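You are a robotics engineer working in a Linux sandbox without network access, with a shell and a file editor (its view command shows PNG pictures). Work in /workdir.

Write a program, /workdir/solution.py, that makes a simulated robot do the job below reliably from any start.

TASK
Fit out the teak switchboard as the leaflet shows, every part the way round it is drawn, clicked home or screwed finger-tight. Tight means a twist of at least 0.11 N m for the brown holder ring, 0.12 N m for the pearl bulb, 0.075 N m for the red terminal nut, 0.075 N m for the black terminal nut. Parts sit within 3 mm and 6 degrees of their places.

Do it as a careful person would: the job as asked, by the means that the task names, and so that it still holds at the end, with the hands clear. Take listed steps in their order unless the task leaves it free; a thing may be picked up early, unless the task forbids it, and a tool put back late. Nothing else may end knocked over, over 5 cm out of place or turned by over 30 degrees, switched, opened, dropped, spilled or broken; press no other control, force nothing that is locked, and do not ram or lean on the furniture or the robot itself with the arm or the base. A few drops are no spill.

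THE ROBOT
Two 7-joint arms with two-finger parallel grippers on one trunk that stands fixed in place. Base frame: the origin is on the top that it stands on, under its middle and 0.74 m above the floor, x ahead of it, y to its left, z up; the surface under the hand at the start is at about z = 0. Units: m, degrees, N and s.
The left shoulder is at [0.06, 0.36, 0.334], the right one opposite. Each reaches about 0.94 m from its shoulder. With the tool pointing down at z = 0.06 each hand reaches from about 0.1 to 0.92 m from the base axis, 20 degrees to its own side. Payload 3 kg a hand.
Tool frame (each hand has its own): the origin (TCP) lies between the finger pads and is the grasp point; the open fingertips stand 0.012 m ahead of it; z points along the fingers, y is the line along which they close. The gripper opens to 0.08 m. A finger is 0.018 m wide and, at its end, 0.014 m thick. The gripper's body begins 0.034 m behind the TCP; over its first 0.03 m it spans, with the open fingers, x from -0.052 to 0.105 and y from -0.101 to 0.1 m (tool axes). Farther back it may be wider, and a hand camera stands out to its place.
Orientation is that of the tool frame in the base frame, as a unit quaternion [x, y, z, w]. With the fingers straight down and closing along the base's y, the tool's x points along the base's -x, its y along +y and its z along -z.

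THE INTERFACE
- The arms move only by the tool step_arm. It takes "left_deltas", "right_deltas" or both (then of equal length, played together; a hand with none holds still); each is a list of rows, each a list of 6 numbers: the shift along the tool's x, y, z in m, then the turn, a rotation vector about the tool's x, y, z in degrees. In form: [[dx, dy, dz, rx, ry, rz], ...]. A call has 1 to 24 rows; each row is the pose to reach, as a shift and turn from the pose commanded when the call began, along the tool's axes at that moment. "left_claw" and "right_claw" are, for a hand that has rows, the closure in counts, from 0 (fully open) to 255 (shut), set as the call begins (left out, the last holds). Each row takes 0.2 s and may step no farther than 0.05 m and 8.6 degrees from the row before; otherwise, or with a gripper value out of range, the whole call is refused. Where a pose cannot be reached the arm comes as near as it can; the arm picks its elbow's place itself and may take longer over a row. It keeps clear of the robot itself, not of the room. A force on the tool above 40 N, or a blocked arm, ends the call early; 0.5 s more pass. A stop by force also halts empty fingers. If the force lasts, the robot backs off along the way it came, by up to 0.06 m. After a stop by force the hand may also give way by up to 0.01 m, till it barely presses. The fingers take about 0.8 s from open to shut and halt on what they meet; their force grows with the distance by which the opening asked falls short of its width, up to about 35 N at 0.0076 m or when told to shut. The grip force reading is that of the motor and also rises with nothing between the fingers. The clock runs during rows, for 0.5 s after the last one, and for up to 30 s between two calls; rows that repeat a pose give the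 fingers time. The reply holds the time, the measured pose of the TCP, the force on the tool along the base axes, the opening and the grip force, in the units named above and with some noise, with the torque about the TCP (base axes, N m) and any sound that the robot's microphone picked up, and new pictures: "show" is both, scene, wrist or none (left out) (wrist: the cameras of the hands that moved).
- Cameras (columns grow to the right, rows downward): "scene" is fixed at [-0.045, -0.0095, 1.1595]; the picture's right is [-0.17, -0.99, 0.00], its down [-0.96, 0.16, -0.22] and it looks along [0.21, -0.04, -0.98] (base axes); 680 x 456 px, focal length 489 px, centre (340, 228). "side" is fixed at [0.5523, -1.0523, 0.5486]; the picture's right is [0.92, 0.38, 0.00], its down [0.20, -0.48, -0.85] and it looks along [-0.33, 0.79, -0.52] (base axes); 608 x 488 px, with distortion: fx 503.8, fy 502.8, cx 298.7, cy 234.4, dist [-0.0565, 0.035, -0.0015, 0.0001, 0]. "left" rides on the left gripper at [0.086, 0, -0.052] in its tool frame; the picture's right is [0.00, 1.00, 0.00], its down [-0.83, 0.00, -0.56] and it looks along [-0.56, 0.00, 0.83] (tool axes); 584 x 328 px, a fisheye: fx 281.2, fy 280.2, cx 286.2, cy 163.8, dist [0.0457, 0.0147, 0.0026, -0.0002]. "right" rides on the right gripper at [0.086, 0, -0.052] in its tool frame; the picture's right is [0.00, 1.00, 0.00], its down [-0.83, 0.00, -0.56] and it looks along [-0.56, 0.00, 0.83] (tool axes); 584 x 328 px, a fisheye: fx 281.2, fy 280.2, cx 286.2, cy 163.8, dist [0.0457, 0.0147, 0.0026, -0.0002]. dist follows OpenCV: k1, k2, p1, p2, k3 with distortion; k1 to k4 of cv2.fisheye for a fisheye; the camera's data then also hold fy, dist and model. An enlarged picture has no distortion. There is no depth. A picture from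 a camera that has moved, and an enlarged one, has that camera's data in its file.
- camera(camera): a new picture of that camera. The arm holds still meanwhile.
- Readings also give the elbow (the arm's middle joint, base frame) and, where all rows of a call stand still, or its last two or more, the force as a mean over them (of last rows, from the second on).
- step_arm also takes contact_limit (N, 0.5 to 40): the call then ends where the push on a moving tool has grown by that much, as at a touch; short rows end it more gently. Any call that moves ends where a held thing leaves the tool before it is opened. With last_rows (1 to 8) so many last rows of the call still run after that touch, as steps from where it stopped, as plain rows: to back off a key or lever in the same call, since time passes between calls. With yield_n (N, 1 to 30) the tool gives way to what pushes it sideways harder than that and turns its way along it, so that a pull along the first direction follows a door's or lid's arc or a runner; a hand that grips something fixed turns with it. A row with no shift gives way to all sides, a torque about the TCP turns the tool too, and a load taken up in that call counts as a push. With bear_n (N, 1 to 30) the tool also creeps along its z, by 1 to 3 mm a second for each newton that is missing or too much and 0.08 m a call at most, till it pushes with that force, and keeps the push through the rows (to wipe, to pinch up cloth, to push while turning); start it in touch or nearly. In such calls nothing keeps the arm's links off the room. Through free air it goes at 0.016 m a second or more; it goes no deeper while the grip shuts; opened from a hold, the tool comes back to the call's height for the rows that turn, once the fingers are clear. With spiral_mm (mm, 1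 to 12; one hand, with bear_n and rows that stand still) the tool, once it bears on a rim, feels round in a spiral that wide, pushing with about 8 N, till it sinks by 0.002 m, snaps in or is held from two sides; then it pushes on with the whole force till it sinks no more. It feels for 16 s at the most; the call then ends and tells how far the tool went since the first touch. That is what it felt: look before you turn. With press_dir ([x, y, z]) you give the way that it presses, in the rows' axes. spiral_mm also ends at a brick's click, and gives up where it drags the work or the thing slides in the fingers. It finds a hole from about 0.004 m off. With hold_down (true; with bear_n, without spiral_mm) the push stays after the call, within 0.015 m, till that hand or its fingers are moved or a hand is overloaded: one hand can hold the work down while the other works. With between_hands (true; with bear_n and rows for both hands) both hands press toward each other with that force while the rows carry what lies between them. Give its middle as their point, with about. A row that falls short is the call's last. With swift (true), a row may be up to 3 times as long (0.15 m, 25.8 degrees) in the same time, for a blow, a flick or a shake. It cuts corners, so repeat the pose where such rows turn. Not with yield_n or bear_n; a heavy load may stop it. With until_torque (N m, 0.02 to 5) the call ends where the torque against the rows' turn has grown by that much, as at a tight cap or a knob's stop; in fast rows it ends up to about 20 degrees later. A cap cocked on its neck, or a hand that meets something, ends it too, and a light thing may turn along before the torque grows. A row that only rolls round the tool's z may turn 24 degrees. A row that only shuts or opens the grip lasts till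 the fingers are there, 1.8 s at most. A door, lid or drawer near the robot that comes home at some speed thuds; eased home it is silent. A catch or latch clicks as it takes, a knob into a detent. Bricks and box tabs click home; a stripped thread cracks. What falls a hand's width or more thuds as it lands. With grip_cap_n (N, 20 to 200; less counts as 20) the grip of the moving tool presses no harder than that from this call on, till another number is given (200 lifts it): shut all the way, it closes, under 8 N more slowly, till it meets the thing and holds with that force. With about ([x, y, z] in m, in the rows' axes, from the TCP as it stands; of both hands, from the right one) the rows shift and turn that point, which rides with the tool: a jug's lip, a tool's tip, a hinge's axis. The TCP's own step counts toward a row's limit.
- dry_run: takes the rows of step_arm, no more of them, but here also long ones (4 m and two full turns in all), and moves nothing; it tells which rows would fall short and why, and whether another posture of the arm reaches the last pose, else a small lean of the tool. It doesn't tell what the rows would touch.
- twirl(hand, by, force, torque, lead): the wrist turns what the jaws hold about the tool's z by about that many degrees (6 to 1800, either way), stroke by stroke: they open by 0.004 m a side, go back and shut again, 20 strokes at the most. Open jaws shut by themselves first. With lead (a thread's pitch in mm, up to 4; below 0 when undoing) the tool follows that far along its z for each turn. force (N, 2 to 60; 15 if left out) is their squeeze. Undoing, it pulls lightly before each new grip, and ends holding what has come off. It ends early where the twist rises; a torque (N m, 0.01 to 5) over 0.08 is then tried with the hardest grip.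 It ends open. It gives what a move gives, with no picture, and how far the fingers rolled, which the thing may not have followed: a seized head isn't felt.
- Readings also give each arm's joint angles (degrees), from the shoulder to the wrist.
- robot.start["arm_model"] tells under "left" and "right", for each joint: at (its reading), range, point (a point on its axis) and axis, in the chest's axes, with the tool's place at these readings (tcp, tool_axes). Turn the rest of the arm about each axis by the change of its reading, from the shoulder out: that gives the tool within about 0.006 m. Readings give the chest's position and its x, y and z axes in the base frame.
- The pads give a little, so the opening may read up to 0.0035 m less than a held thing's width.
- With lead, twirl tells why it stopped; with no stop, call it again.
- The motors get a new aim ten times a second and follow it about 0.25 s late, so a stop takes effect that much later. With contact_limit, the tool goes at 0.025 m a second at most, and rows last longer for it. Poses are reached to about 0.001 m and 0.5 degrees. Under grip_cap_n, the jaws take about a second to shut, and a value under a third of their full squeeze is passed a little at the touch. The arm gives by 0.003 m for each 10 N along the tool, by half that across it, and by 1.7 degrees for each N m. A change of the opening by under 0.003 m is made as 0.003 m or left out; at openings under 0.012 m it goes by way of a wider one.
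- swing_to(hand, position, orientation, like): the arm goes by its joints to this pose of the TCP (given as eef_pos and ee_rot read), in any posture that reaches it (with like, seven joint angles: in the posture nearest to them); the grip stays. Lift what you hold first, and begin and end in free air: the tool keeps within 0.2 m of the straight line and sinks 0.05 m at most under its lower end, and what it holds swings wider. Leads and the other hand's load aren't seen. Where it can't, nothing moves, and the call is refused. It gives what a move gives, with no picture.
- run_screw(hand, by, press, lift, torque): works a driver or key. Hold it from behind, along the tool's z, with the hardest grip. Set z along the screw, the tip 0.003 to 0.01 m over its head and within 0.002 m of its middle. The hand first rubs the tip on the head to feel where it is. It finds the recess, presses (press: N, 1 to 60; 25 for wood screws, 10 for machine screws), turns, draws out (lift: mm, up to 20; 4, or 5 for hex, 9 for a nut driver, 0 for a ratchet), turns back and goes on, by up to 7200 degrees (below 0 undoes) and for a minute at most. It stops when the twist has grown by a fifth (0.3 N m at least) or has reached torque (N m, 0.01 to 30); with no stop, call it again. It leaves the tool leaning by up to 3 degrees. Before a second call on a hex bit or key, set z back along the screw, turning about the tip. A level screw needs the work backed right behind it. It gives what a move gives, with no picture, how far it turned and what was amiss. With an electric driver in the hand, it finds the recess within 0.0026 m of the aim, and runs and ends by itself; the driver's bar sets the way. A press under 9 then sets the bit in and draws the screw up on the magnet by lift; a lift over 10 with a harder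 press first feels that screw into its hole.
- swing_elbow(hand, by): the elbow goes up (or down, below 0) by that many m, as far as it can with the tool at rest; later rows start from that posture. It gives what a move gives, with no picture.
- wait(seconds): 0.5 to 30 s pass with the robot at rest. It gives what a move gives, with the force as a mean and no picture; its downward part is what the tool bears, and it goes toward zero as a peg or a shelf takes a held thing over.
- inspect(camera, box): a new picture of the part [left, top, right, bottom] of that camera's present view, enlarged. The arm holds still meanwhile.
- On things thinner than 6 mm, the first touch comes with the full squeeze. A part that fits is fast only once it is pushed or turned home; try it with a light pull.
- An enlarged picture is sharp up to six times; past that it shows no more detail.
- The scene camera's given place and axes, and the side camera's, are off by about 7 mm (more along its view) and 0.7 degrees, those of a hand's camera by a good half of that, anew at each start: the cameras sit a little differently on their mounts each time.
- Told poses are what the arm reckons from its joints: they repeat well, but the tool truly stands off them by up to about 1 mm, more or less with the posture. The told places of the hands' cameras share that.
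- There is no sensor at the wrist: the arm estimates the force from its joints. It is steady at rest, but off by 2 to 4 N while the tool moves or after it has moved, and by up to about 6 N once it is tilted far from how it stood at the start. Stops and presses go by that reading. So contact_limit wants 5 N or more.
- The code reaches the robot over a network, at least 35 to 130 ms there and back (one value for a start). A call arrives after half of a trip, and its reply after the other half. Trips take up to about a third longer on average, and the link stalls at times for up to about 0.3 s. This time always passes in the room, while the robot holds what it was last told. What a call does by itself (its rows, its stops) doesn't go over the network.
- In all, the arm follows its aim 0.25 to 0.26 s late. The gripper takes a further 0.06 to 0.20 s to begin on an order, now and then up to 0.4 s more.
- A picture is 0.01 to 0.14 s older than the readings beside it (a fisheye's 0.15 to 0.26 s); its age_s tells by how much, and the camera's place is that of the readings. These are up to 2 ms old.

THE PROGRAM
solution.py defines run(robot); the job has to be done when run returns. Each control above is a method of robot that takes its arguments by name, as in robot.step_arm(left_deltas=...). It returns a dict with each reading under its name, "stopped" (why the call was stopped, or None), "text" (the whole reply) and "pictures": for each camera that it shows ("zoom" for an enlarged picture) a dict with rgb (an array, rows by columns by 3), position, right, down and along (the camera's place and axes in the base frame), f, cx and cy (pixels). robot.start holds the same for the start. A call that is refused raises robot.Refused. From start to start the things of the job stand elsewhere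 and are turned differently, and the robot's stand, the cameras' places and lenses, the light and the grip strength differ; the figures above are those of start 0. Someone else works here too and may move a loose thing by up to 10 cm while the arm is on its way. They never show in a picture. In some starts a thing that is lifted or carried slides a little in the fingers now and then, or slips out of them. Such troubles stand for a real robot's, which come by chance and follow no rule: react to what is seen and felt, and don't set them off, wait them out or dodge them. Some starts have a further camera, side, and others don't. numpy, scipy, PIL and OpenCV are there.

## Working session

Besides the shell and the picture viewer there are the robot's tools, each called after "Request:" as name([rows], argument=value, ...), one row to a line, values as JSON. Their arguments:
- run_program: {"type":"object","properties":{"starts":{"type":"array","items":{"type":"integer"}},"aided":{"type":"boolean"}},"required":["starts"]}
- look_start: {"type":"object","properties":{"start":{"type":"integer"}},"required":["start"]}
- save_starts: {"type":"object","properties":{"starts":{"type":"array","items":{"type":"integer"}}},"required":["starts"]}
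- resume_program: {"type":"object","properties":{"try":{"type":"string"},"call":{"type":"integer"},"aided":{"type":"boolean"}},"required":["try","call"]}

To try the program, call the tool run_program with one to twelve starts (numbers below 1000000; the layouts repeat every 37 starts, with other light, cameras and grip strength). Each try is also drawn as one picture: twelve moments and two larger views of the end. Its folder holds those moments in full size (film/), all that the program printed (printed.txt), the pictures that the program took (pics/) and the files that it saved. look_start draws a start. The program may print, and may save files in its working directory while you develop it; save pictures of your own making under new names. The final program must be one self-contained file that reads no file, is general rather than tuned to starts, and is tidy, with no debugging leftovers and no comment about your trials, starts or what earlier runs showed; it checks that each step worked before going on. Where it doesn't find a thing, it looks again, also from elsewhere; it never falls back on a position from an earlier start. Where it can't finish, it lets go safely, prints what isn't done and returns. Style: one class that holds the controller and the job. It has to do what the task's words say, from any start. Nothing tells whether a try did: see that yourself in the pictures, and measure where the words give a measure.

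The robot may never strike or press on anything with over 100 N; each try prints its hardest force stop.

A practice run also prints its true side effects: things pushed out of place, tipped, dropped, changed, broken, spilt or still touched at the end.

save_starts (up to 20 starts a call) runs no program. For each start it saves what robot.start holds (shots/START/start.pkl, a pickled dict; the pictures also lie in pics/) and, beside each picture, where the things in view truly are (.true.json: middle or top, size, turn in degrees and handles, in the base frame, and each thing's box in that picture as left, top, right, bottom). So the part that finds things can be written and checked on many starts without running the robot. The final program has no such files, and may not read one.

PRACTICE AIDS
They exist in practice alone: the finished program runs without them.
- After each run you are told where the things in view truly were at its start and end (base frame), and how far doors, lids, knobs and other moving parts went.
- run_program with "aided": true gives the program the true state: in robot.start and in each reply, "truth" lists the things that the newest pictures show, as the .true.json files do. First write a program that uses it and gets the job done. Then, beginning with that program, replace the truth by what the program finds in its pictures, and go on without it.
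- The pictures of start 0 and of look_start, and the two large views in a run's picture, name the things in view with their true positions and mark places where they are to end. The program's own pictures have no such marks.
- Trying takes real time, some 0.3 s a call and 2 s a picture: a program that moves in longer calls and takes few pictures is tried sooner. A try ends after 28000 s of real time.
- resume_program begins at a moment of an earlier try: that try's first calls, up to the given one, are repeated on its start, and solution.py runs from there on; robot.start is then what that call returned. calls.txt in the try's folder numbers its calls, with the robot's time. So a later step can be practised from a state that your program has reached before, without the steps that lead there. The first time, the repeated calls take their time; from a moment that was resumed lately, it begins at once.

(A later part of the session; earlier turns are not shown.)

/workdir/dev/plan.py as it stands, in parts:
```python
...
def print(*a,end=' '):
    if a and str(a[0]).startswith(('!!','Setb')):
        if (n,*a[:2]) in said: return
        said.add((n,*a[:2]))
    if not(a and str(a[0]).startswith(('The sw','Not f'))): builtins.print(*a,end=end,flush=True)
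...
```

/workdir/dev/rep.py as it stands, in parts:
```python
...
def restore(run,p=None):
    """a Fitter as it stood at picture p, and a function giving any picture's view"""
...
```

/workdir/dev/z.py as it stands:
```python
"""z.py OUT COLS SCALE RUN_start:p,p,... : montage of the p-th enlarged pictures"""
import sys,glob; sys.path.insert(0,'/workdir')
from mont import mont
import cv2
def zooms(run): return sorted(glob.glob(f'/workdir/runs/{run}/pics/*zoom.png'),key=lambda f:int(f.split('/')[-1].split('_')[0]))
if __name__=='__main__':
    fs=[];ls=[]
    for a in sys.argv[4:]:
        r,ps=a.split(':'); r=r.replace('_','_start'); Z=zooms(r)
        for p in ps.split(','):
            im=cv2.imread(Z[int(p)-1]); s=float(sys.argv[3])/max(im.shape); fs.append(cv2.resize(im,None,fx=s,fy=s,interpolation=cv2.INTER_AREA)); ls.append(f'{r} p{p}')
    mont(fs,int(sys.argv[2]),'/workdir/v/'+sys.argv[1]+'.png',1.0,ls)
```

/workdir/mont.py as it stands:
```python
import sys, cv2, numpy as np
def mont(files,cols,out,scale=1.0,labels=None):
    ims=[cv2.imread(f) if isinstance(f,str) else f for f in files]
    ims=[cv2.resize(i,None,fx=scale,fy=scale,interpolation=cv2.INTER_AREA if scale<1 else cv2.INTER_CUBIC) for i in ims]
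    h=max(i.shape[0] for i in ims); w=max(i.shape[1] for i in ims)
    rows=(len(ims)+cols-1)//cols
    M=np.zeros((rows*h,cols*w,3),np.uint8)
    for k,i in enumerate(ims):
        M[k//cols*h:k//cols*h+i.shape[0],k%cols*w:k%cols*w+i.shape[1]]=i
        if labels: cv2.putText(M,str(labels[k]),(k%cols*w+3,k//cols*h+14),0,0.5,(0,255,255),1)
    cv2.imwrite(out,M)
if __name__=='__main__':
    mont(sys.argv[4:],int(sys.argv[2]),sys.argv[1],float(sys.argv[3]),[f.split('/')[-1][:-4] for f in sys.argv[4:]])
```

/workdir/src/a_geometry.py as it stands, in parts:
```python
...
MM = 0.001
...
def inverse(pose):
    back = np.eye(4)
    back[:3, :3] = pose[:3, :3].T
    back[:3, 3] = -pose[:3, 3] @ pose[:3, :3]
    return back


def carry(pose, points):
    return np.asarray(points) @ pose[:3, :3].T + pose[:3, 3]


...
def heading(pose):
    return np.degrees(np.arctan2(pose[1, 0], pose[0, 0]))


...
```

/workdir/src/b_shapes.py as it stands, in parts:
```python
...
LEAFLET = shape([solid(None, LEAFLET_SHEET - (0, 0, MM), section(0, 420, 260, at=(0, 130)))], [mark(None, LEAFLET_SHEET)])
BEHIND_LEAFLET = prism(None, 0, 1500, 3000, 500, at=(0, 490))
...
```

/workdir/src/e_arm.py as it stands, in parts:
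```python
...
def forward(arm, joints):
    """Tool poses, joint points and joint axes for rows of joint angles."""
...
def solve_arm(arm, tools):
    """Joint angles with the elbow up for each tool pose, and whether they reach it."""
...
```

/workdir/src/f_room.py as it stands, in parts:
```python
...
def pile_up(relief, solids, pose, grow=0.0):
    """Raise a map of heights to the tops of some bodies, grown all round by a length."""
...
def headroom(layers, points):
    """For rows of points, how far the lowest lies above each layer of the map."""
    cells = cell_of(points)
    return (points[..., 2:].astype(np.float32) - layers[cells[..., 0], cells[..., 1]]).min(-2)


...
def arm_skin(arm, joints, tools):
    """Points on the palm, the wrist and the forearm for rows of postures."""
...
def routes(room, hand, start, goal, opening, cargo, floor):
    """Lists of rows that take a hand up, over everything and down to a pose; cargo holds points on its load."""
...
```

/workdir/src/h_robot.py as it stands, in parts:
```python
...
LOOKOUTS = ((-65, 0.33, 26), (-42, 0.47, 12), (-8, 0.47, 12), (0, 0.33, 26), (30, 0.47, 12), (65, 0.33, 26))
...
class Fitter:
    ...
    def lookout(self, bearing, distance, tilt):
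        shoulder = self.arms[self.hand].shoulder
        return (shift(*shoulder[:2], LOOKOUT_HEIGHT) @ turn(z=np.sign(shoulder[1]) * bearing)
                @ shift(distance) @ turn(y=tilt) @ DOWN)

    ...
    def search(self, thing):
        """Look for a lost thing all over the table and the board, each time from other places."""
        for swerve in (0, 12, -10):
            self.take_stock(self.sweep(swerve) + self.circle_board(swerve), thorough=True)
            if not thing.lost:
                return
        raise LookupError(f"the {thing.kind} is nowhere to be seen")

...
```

Request:
run_program(starts=[12], aided=true)

```text
start 12: the program ran to its end; ended at 79 s after 34 calls; force stops 0; side effects: none; picture: runs/017_start12/film.png
truly, at the start (base frame, m): red switch module middle [0.361, 0.286, 0.018], turned 17.0 degrees; white switch module middle [0.203, 0.208, 0.018], turned -159.0 degrees; green switch module middle [0.492, 0.108, 0.018], turned -167.0 degrees; speed regulator middle [0.173, -0.11, 0.022], turned -79.0 degrees; black regulator knob middle [0.505, -0.153, 0.008], turned -36.0 degrees; three-pin outlet module middle [0.363, -0.425, 0.017], turned 167.0 degrees; yellow plug-in tester middle [0.265, -0.254, 0.02], turned -166.0 degrees; orange pilot light middle [0.17, 0.043, 0.019], turned 132.0 degrees; blue pilot light middle [0.361, 0.226, 0.019], turned -66.0 degrees; porcelain fuse carrier middle [0.489, -0.007, 0.018], turned -30.0 degrees; porcelain fuse carrier middle [0.196, -0.02, 0.018], turned -15.0 degrees; brown holder ring middle [0.223, 0.296, 0.008], turned 168.0 degrees; pearl bulb middle [0.639, 0.225, 0.037], turned 121.0 degrees; red terminal nut middle [0.505, -0.351, 0.008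], turned 65.0 degrees; black terminal nut middle [0.473, -0.231, 0.008], turned 127.0 degrees; grey test capacitor middle [0.275, -0.123, 0.025], turned 6.0 degrees
truly, at the end (base frame, m): red switch module middle [0.361, 0.286, 0.018], turned 17.0 degrees; white switch module middle [0.203, 0.208, 0.018], turned -159.0 degrees; green switch module middle [0.492, 0.108, 0.018], turned -167.0 degrees; speed regulator middle [0.173, -0.11, 0.022], turned -79.0 degrees; black regulator knob middle [0.505, -0.153, 0.008], turned -36.0 degrees; three-pin outlet module middle [0.363, -0.425, 0.017], turned 167.0 degrees; yellow plug-in tester middle [0.265, -0.254, 0.02], turned -166.0 degrees; orange pilot light middle [0.17, 0.043, 0.019], turned 132.0 degrees; blue pilot light middle [0.361, 0.226, 0.019], turned -66.0 degrees; porcelain fuse carrier middle [0.489, -0.007, 0.018], turned -30.0 degrees; porcelain fuse carrier middle [0.196, -0.02, 0.018], turned -15.0 degrees; brown holder ring middle [0.223, 0.296, 0.008], turned 168.0 degrees; pearl bulb middle [0.639, 0.225, 0.037], turned 121.0 degrees; red terminal nut middle [0.505, -0.351, 0.008], turned 65.0 degrees; black terminal nut middle [0.473, -0.231, 0.008], turned 127.0 degrees; grey test capacitor middle [0.275, -0.123, 0.025], turned 6.0 degrees
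0, 0.0], [0.0, 0.0, 1.0]]
down 38.3 None [-101  -82   60  111   60  121  -52] [0.1919, 0.0721, 0.4152] [0.525 0.294 0.381] time_s: 38.3 | chest axes: [[1.0, -0.0001, 0.0], [0.0001, 1.0, 0.0], [0.0, 0.0, 1.0]]
normal 42.2 None [  6  -7   1 118   0  81   0] [0.0981, 0.3528, 0.6579] [0.525 0.294 0.38 ] time_s: 42.2 | chest axes: [[1.0, -0.0001, 0.0], [0.0001, 1.0, 0.0], [0.0, 0.0, 1.0]]
flip 47.5 None [-145    8  155  118   -3   81    2] [0.1, 0.3749, 0.6581] [0.525 0.295 0.38 ] time_s: 47.5 | chest axes: [[1.0, 0.0, 0.0], [0.0, 1.0, 0.0], [0.0, 0.0, 1.0]]
up 48.4 None [-145    8  155  118   -3   81    2] [0.1, 0.3749, 0.6581] [0.525 0.295 0.38 ] time_s: 48.4 | chest axes: [[1.0, 0.0, 0.0], [0.0, 1.0, 0.0], [0.0, 0.0, 1.0]]
normal 53.6 None [  5  -7   2 118   0  81   0] [0.0979, 0.3532, 0.6579] [0.525 0.294 0.38 ] time_s: 53.6 | chest axes: [[1.0, 0.0, 0.0], [0.0, 1.0, 0.0], [0.0, 0.0, 1.0]]
at 56.1 None [ 21  -8  19 118   2  81  -2] [0.079, 0.3229, 0.6579] [0.409 0.046 0.379] time_s: 56.1 | chest axes: [[1.0, 0.0, 0.0], [0.0, 1.0, 0.0], [0.0, 0.0, 1.0]]
mine [ 42  -7   0 118   0  81   0] [0.089 0.334 0.658]
down 59.0 None [-57 -63  68 114  48 105 -42] [-0.021, 0.092, 0.5031] [0.409 0.046 0.379] time_s: 59.0 | chest axes: [[1.0, 0.0, 0.0], [0.0, 1.0, 0.0], [0.0, 0.0, 1.0]]
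up 61.3 None [ -7 -11  46 118   7  81  -6] [0.0589, 0.2998, 0.6548] [0.409 0.046 0.379] time_s: 61.3 | chest axes: [[1.0, -0.0001, 0.0], [0.0001, 1.0, 0.0], [0.0, 0.0, 1.0]]
up again 62.2 None [ -7 -11  46 118   7  81  -6] [0.0589, 0.2998, 0.6548] [0.409 0.046 0.379] time_s: 62.2 | chest axes: [[1.0, 0.0, 0.0], [0.0, 1.0, 0.0], [0.0, 0.0, 1.0]]
down 64.4 None [-57 -63  68 114  48 106 -42] [-0.0199, 0.091, 0.5011] [0.409 0.046 0.379] time_s: 64.4 | chest axes: [[1.0, 0.0, 0.0], [0.0, 1.0, 0.0], [0.0, 0.0, 1.0]]
normal 68.0 None [ 39  -7   2 118   0  81   0] [0.0881, 0.3331, 0.658] [0.409 0.046 0.38 ] time_s: 68.0 | chest axes: [[1.0, -0.0001, 0.0], [0.0001, 1.0, 0.0], [0.0, 0.0, 1.0]]
flip 73.1 None [-100    9  144  118   -5   81    4] [0.1091, 0.357, 0.657] [0.409 0.046 0.38 ] time_s: 73.1 | chest axes: [[1.0, 0.0, 0.0], [0.0, 1.0, 0.0], [0.0, 0.0, 1.0]]
up 74.0 None [-100    9  144  118   -5   81    4] [0.1091, 0.357, 0.657] [0.409 0.046 0.38 ] time_s: 74.0 | chest axes: [[1.0, 0.0, 0.0], [0.0, 1.0, 0.0], [0.0, 0.0, 1.0]]
normal 79.0 None [ 39  -7   2 118   0  81   0] [0.0871, 0.333, 0.6581] [0.409 0.045 0.38 ] time_s: 79.0 | chest axes: [[1.0, 0.0, 0.0], [0.0, 1.0, 0.0], [0.0, 0.0, 1.0]]
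```

```bash
cd /workdir; cat > /tmp/a.py <<'E'
exec(open('/workdir/dev/rep.py').read())
F,V=restore('016_start18',72)
leaf=F.fixtures[-1][1]; print(leaf[:3,3],heading(leaf),F.board[:3,3],heading(F.board))
pile_up(F.relief,[*LEAFLET.solids,BEHIND_LEAFLET],leaf,3*MM)
for f in F.fixtures[-2:]: pile_up(F.relief,*f)
room=F.room(); arm=F.arms['right']
for T in (V(72).l['tool'], forward(arm,[-34,74,15,29,-12,125,4])[0][0]):
    print(T); J,ok=solve_arm(arm,T[None]); print(J,ok,headroom(room.layers,arm_skin(arm,J,T[None])), forward(arm,J)[1][0,5])
    F.hand='right'
    print(len(list(routes(room,'right',T,F.lookout(*LOOKOUTS[0]),0.08,np.zeros((0,3)),0.38))))
    print(carry(inverse(leaf),arm_skin(arm,J,T[None])[0]).max(0))
E
python /tmp/a.py; cat src/d_board.py | sed -n '1,30p'
```

```text
[ 0.57 -0.13  0.  ] -90.06382056826976 [ 0.38 -0.13  0.04] -89.99593007855705
[[-0.57  0.5  -0.65  0.56]
 [ 0.33  0.86  0.38 -0.65]
 [ 0.75 -0.   -0.66  0.08]
 [ 0.    0.    0.    1.  ]]
[[-29.72  57.67   0.05  66.23   0.3  104.9    0.47]] [ True] [[0.07 0.07 0.07 0.07]] [ 0.65 -0.69  0.29]
4
[0.68 0.21 0.36]
[[-0.59  0.5  -0.64  0.61]
 [ 0.34  0.87  0.36 -0.67]
 [ 0.73 -0.   -0.68  0.14]
 [ 0.    0.    0.    1.  ]]
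[[-29.53  72.99   0.03  29.89   0.13 124.26   0.55]] [ True] [[-1.21 -1.23 -1.23 -1.24]] [ 0.69 -0.71  0.34]
0
[0.7  0.25 0.37]
# ---------------------------------------------------------------- finding the board and the leaflet

def glimpse(view, points):
    """The pixels of points of the base frame, and which of them the view shows."""
    ahead = carry(inverse(view.pose), points)
    pixels = project(view, ahead)
    return pixels, (pixels > 0).all(-1) & (pixels < view.size - 1).all(-1) & (ahead[..., 2] > 0.02)


def mosaic(views, images, points):
    """The mean of what one image per view holds at a grid of points."""
    total = count = 1e-6
    for view, image in zip(views, images):
        pixels, shown = glimpse(view, points)
        total, count = total + shown * sample(image, pixels), count + shown
    return (total / (count + 1e-3)).astype(np.float32)


def fit_pose(views, form, pose, spreads, reaches, spacing=1.2 * MM):
    """The pose near the given one that suits the pictures best, and the share of edges that fit.

    The spreads (mm and degrees) go by the shape's own axes; the reaches are in mm.
    """
    def moved(numbers):
        return pose @ about(form.middle, shift(*numbers[:3] * MM) @ turn(*numbers[3:]))

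    numbers, support = fit_edges(views, form, lambda numbers, view: inverse(view.pose) @ moved(numbers),
                                 np.maximum(spreads, 1e-3), np.array(reaches) * MM, spacing)
    return moved(numbers), support
```

View /workdir/runs/016_start18/film.png

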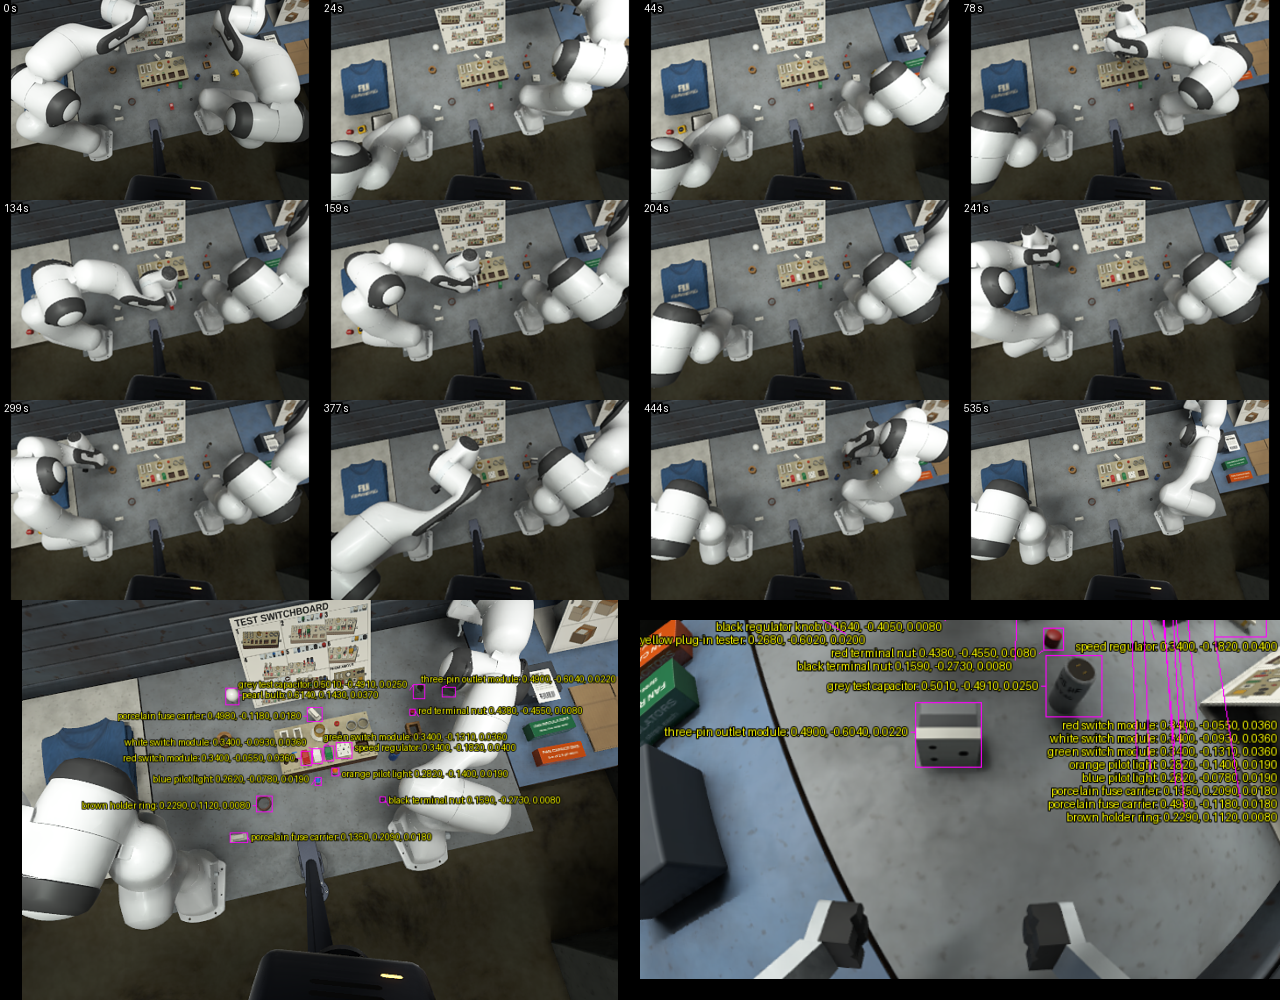

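```bash
cd /workdir; for a in "20 468 506" "32 500 508" "32 545 556" "13 536 545" "34 528 542" "8 342 349" "9 495 502" "34 197 202"; do set -- $a; echo "== $1"; awk -v a=$2 -v b=$3 '/^\[/{n=substr($1,2)+0} n>=a&&n<=b' runs/016_start$1/log.txt | grep -v -E "measured|rest |PICK|ink" | cut -c1-260; done
```

```text
== 20
[469 p117 1069s]   load err [-0.4  0.3 -0.5] yaw 0 tilt 0
   board [0.  0.3] 0.96
[471 p117 1075s]    step_arm bear it sank and bears again, or is held from two sides []  [ 290.6 -198.4   70.8] 39.4
[472 p117 1092s]    step_arm bear  []  [ 290.8 -197.9   69. ] 39.4
[473 p117 1093s]    step_arm  the force on the tool changed by as much as was asked []  [ 290.9 -197.9   69.4] 39.4
[473 p117 1093s]   let go [ 289.9 -197.9   30.4] off [-0.4  0.2  1.6] [ 31  40  36 112 -35  39 -90]
[481 p118 1110s] hunt 0s holder ring:NONE
[489 p120 1120s]   took right 21.5 lean 0 [ 45  16 -35 157  45  13 -92]
   held [-0.4  0.8  0.2] -0.1 1.0
[493 p121 1127s]   load err [ 0.7 -1.5 -0.4] yaw -0 tilt 0
   board [ 0.4 -0.6] 0.68
[495 p121 1142s]    step_arm bear the force on the tool passed its limit at 41 N (the readings are from after the stop) ['heard: snap, pop']  [ 290.5 -132.9   67.1] 21.5
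[496 p121 1144s]    step_arm bear the force on the tool passed its limit at 40 N (the readings are from after the stop) []  [ 290.8 -132.7   66.9] 21.5
[497 p121 1145s]    step_arm  the force on the tool changed by as much as was asked ['heard: snap']  [ 290.9 -132.6   67.3] 21.5
[497 p121 1145s]   let go [ 290.  -134.    51.8] off [-0.   0.8 -0.1] [ 102    6  -49  166   30   11 -134]
[498 p121 1146s]    step_arm   ['heard: pop']  [ 290.7 -132.5   68.5] 30.7
== 32
[501 p125 1103s]   load err [-0.5 -0.1 -0.2] yaw -0 tilt 1
   board [ 0.9 -0.3] 0.83
[503 p125 1109s]    step_arm bear it sank and bears again, or is held from two sides []  [ 340.4 -197.9   69.7] 39.4
[504 p125 1116s]    step_arm bear it sank and bears again, or is held from two sides ['heard: snap']  [ 340.7 -198.1   68.2] 39.4
[504 p125 1116s]   let go [ 340.5 -197.5   30.4] off [-1.6  0.3  0.3] [ 13  56  55 104 -55  54 -85]
== 32
[547 p134 1182s]   load err [-0.1  0.5  0.4] yaw -2 tilt 0
   board [ 0.2 -0.5] 0.97
[549 p134 1191s]    step_arm bear it sank and bears again, or is held from two sides ['heard: snap, pop']  [ 339.6 -131.3   67.4] 21.8
[550 p134 1194s]    step_arm bear it sank and bears again, or is held from two sides ['heard: snap']  [ 339.7 -131.6   67.6] 21.8
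[550 p134 1194s]   let go [ 339.7 -131.7   51.8] off [0.  0.3 0.1] [-72 -40 134 120  47  39 -38]
== 13
[537 p126 1173s]   load err [-2.   0.6 -0.4] yaw -0 tilt 1
   board [-0.1  0.5] 0.94
[539 p126 1179s]    step_arm bear it sank and bears again, or is held from two sides []  [ 290.7 -298.1   71.1] 39.3
[540 p126 1196s]    step_arm bear  []  [ 290.7 -298.1   71. ] 39.3
[541 p126 1198s]    step_arm  the force on the tool changed by as much as was asked []  [ 290.8 -298.2   75.1] 39.3
   held [-1.6 -0.5  0.4] 1.0 0.97
[544 p127 1200s]   load err [-1.6  0.8 -0.7] yaw 0 tilt 1
   board [-0.9  0.2] 0.89
== 34
[532 p129 1130s]   took right 22.7 lean 33 [ 13  30   0 120   6  61   6]
   held [-5.2  0.4  5.8] -13.5 0.83
[537 p131 1141s]   load err [-3.5 -2.8 -9.3] yaw 17 tilt 0
[539 p131 1146s]   let go [536.3 304.3   0. ] off [ 1.1  0.2 -0.4] [ 54  65   3  68 -79  31 -74]
== 8
[343 p90 563s]   load err [ 0.3  1.  -0.4] yaw 0 tilt 0
   board [-0.3 -0.4] 0.87
[345 p90 569s]    step_arm bear the force on the tool passed its limit at 40 N (the readings are from after the stop) ['heard: snap']  [340.4  78.1  54.9] 19.4
[345 p90 569s]   let go [340.8  78.   18.8] off [-0.3 -0.2 -0.6] [ 32  27  22 131 -24  25 -14]
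== 9
[495 p119 1105s]   load err [ 2.9 -1.2 -0.1] yaw 0 tilt 0
   board [ 1.8 -0.2] 0.76
[497 p119 1109s]    step_arm  the force on the tool changed by as much as was asked []  [419.2  81.2  72.8] 47.9
[498 p119 1154s]    twirl  the force on the tool passed its limit at 40 N (the readings are from after the stop) [] 726.0 [416.4  82.   63.8] 47.1
[499 p119 1182s]    twirl  the force on the tool passed its limit at 40 N (the readings are from after the stop) [] 330.0 [416.1  82.   63.8] 47.1
[500 p119 1195s]    twirl  the twist at the wrist rose to the torque asked for [] 11.0 [415.9  82.1  63.6] 71.1
== 34
[200 p54 334s]    step_arm  the force on the tool passed its limit at 40 N (the readings are from after the stop) []  [ 273.4 -482.2   32.5] 44.3
[201 p54 336s]   took right 44.3 lean 36 [  2  11 -28 154   3  51  -8]
   held [ 0.1 -0.6 -0.7] -0.7 0.93
```

```bash
cd /workdir; python - <<'E'
import re,glob,numpy as np
np.set_printoptions(precision=1,suppress=True)
for f in sorted(glob.glob('/workdir/runs/01[36]_start*/log.txt')):
    t=open(f).read(); E={'left':[],'right':[]}; last=None
    for l in t.split('\n'):
        m=re.search(r'measured err \[(.*?)\]',l)
        if m: last=list(map(float,m[1].split()))
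        m=re.search(r'took (\w+)',l)
        if m and last: E[m[1]].append(np.hypot(*last[:2])); last=None
    print(f.split('/')[-2],'snaps',t.count('snap'),'pops',t.count('pop'),{h:(np.median(e).round(1),np.max(e).round(1)) for h,e in E.items() if e}.values().__repr__().replace('np.float64','')[12:], [re.sub(r'\s+',' ',l) for l in t.split('\n') if l.startswith('   cal')])
E
sed -n '30,90p' src/d_board.py
```

```text
013_start0 snaps 13 pops 0 [((0.9), (2.1)), ((1.3), (2.3))]) [' cal [ 381.1 -129.5 41.8] -89.9 [ 0.2 -2.8 1.9] 0.91', ' cal [ 380.4 -128.7 41.8] -90.07 [0.6 0.2 0.6] 0.91']
013_start1 snaps 13 pops 0 [((0.8), (1.1)), ((0.8), (1.6))]) [' cal [380. 19.6 41.8] -89.96 [ 2.3 5. -4.9] 0.91', ' cal [380.5 19.3 41.8] -90.05 [-2.2 2.7 1.5] 0.89']
013_start13 snaps 10 pops 0 [((0.9), (2.1)), ((1.2), (1.5))]) [' cal [ 329.4 -180.2 41.8] -89.96 [ 5. 0.2 -0.9] 0.9', ' cal [ 329.4 -181.2 41.8] -89.96 [-0.9 -6.9 1.9] 0.91']
013_start2 snaps 14 pops 1 [((0.5), (1.4)), ((0.6), (1.9))]) [' cal [ 380.1 -129.4 41.8] -89.8 [-6.3 2.5 3.1] 0.91', ' cal [ 379.6 -130.1 41.8] -90.02 [-1.8 -3.8 -0.5] 0.87']
013_start3 snaps 13 pops 0 [((1.1), (2.2)), ((0.8), (1.1))]) [' cal [380.7 169.1 41.8] -89.96 [ 0.5 0.2 -6.7] 0.91', ' cal [380.7 170.1 41.8] -89.88 [ 0.4 0.1 -4.1] 0.87']
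013_start32 snaps 6 pops 0 [((1.5), (2.0)), ((0.2), (1.3))]) [' cal [379.7 -79.6 41.8] -89.96 [ 1.7 -3.3 -5.6] 0.87', ' cal [379.6 -80.2 41.8] -89.82 [-2.9 -0.6 5.8] 0.87']
013_start5 snaps 13 pops 0 [((0.8), (1.0)), ((1.1), (1.6))]) [' cal [379.4 -79.8 41.8] -89.92 [-2.5 -0.8 3.8] 0.9', ' cal [379.9 -80.8 41.8] -90.06 [-0.2 1.9 -4.8] 0.89']
013_start6 snaps 13 pops 0 [((0.8), (1.9)), ((0.5), (1.0))]) [' cal [379.8 70.7 41.8] -89.97 [ 2.8 -0.1 -0.5] 0.91', ' cal [379.9 69.7 41.8] -89.97 [ 3.1 -3.2 6.9] 0.89']
016_start12 snaps 10 pops 0 [((0.7), (0.9)), ((0.6), (1.4))]) [' cal [380.4 -30.1 41.8] -90.08 [-2.9 -0.4 -7.7] 0.89', ' cal [380.2 -30.7 41.8] -89.97 [ 0.9 1.1 -5. ] 0.9']
016_start13 snaps 12 pops 0 [((0.9), (2.2)), ((1.2), (1.6))]) [' cal [ 329.4 -180.2 41.8] -89.99 [ 4.8 -0.2 -0.7] 0.9', ' cal [ 329.3 -181.2 41.8] -89.96 [-1. -6.7 1.9] 0.92']
016_start15 snaps 4 pops 0 [((1.0), (1.3)), ((0.8), (0.9))]) [' cal [379.4 -80.7 41.8] -90.13 [ 5.5 -2.5 6.5] 0.89', ' cal [379.8 -81.1 41.8] -90.11 [ -2.2 1.9 -11.6] 0.87']
016_start18 snaps 4 pops 0 [((0.7), (1.1)), ((0.9), (1.0))]) [' cal [ 380.3 -130.1 41.8] -89.99 [ 1.2 -0.7 0.6] 0.9', ' cal [ 379.5 -130. 41.8] -90.01 [ 2.7 -5.3 2.5] 0.91']
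016_start20 snaps 13 pops 2 [((0.4), (0.9)), ((1.3), (2.0))]) [' cal [329.7 -80.1 41.8] -89.89 [3.1 2.1 1.5] 0.91', ' cal [329.7 -81.5 41.8] -90.11 [-0.1 -3.1 3. ] 0.91']
016_start31 snaps 13 pops 0 [((0.8), (1.8)), ((0.9), (1.5))]) [' cal [380. -29.9 41.8] -89.98 [-0.9 5.4 9.2] 0.88', ' cal [380.6 -29.7 41.8] -90.03 [ 0.7 2.9 -6. ] 0.87']
016_start32 snaps 14 pops 1 [((1.0), (1.6)), ((0.8), (1.8))]) [' cal [379.6 -79.2 41.8] -90.01 [ 1.3 -2.2 -5.6] 0.89', ' cal [379.6 -80.1 41.8] -89.99 [-2.4 -0.6 5.7] 0.9']
016_start34 snaps 13 pops 0 [((0.6), (1.3)), ((1.0), (1.8))]) [' cal [ 380.4 -130.2 41.8] -90.05 [-0.2 -3.2 4.8] 0.9', ' cal [ 381. -130.8 41.8] -90.09 [ 0. 2.1 -2.1] 0.86']
016_start4 snaps 13 pops 0 [((0.7), (1.0)), ((0.7), (1.6))]) [' cal [ 379.7 -129.5 41.8] -90.07 [0.6 1.5 2.3] 0.91', ' cal [ 379.3 -130.3 41.8] -90.03 [-0.4 -3. -5.5] 0.9']
016_start7 snaps 13 pops 0 [((0.5), (1.2)), ((0.7), (0.9))]) [' cal [379.6 -30.5 41.8] -90.08 [-2.9 -2.8 -0.6] 0.91', ' cal [379.9 -30.6 41.8] -89.94 [ 2. -1.5 -5.7] 0.9']
016_start8 snaps 13 pops 0 [((0.7), (1.7)), ((0.9), (1.5))]) [' cal [379.3 -29.9 41.8] -90.07 [-3.9 0.7 -1.3] 0.89', ' cal [381.1 -29.6 41.8] -90.02 [-1.4 3.8 -1.9] 0.83']
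016_start9 snaps 13 pops 0 [((0.9), (2.1)), ((1.9), (3.2))]) [' cal [380. 70.6 41.8] -89.95 [ 0.4 -0.9 2.3] 0.9', ' cal [380.4 69.3 41.8] -89.98 [-1.7 2.4 2.9] 0.87']


def find_board(views):
    """The pose of the board, by the cream colour and then the edges of its face plate."""
    cell = 5 * MM
    grid = np.moveaxis(np.mgrid[0:0.8:cell, -0.7:0.7:cell, BOARD_HEIGHT:1][..., 0], 0, -1)
    colours = (cv2.split(np.float32(view.rgb)) for view in views)
    cream = mosaic(views, ((np.minimum(red, green) - blue) / (green + 60) for red, green, blue in colours), grid)
    cream = np.clip(cream - np.median(cream), 0, 0.12)
    guesses = []
    for angle in range(0, 180, 3):
        stencil = np.zeros((91, 91), np.float32)
        for size, weight in (((380, 220), -1), ((320, 160), 1)):
            corners = carry(turn(z=angle), section(0, *size))[:, 1::-1] / cell + 45
            cv2.fillConvexPoly(stencil, np.int32(corners * 16), weight, shift=4)
        _, merit, _, (column, row) = cv2.minMaxLoc(cv2.filter2D(cream, -1, stencil, borderType=cv2.BORDER_CONSTANT))
        guesses.append((merit, angle, *grid[row, column]))
    _, angle, *place = max(guesses)
    views = [view for view in views if glimpse(view, place)[1]]
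    pose, support = max((fit_pose(views, BOARD, shift(*place) @ turn(z=angle + flip), (10, 10, 0, 0, 0, 3), (12, 9, 6, 5), 5 * MM)
                         for flip in (0, 180)), key=lambda fit: fit[1])
    return pose, support


def find_leaflet(views, board):
    """The pose of the leaflet, a bright sheet that slopes up behind the board."""
    guesses = np.array([board @ shift(x, y, -BOARD_HEIGHT) @ turn(z=angle) for angle in range(-14, 15, 2)
                        for x in np.arange(-0.2, 0.2, 0.01) for y in np.arange(0.1, 0.25, 0.01)])
    rim, along = beads(LEAFLET_SHEET, 0.03)
    inward = np.cross(along, unit(np.cross(along[-1], along[0]))) * -8 * MM
    views = [Record(**{**vars(view), "rgb": cv2.morphologyEx(view.rgb, cv2.MORPH_CLOSE, np.ones((9, 9)))})
             for view in views if glimpse(view, guesses[:, :3, 3])[1].any()]
    contrast = np.zeros(len(guesses))
    for view in views:
        (inner, shown), (outer, _) = (glimpse(view, carry_each(guesses, rim + side * inward)) for side in (1, -1))
        bright = view.rgb[..., 1]
        contrast += (shown * np.clip(np.log((sample(bright, inner) + 10) / (sample(bright, outer) + 10)), -0.3, 0.3)).sum(1)
    return fit_pose(views, LEAFLET, guesses[contrast.argmax()], (10, 10, 0, 0, 0, 2), (10, 8, 6, 4, 3), 8 * MM)


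def calibrate(views, board):
    """The board's pose and the error of a camera's mount, from that camera's views of the board."""
    def unpack(numbers):
        return board @ shift(*numbers[:2]) @ turn(z=numbers[2]), shift(*numbers[3:6]) @ turn(*numbers[6:])

    def place(numbers, view):
        pose, error = unpack(numbers)
        return inverse(view.told @ error) @ pose

    spreads = np.array([0.01, 0.01, 2] + [0.005] * 3 + [0.5] * 3)
    fits = []
    for start in (0 * spreads, *np.random.default_rng(0).normal(0, 0.7 * spreads, (10, len(spreads)))):
        fits.append(fit_edges(views, BOARD, place, spreads, MM * np.array([12, 12, 9, 8, 6, 4, 3, 2, 1.2, 1]), 4 * MM, start))
        if fits[-1][1] > 0.75:
            break
    numbers, support = max(fits, key=lambda fit: fit[1])
    return *unpack(numbers), support
```

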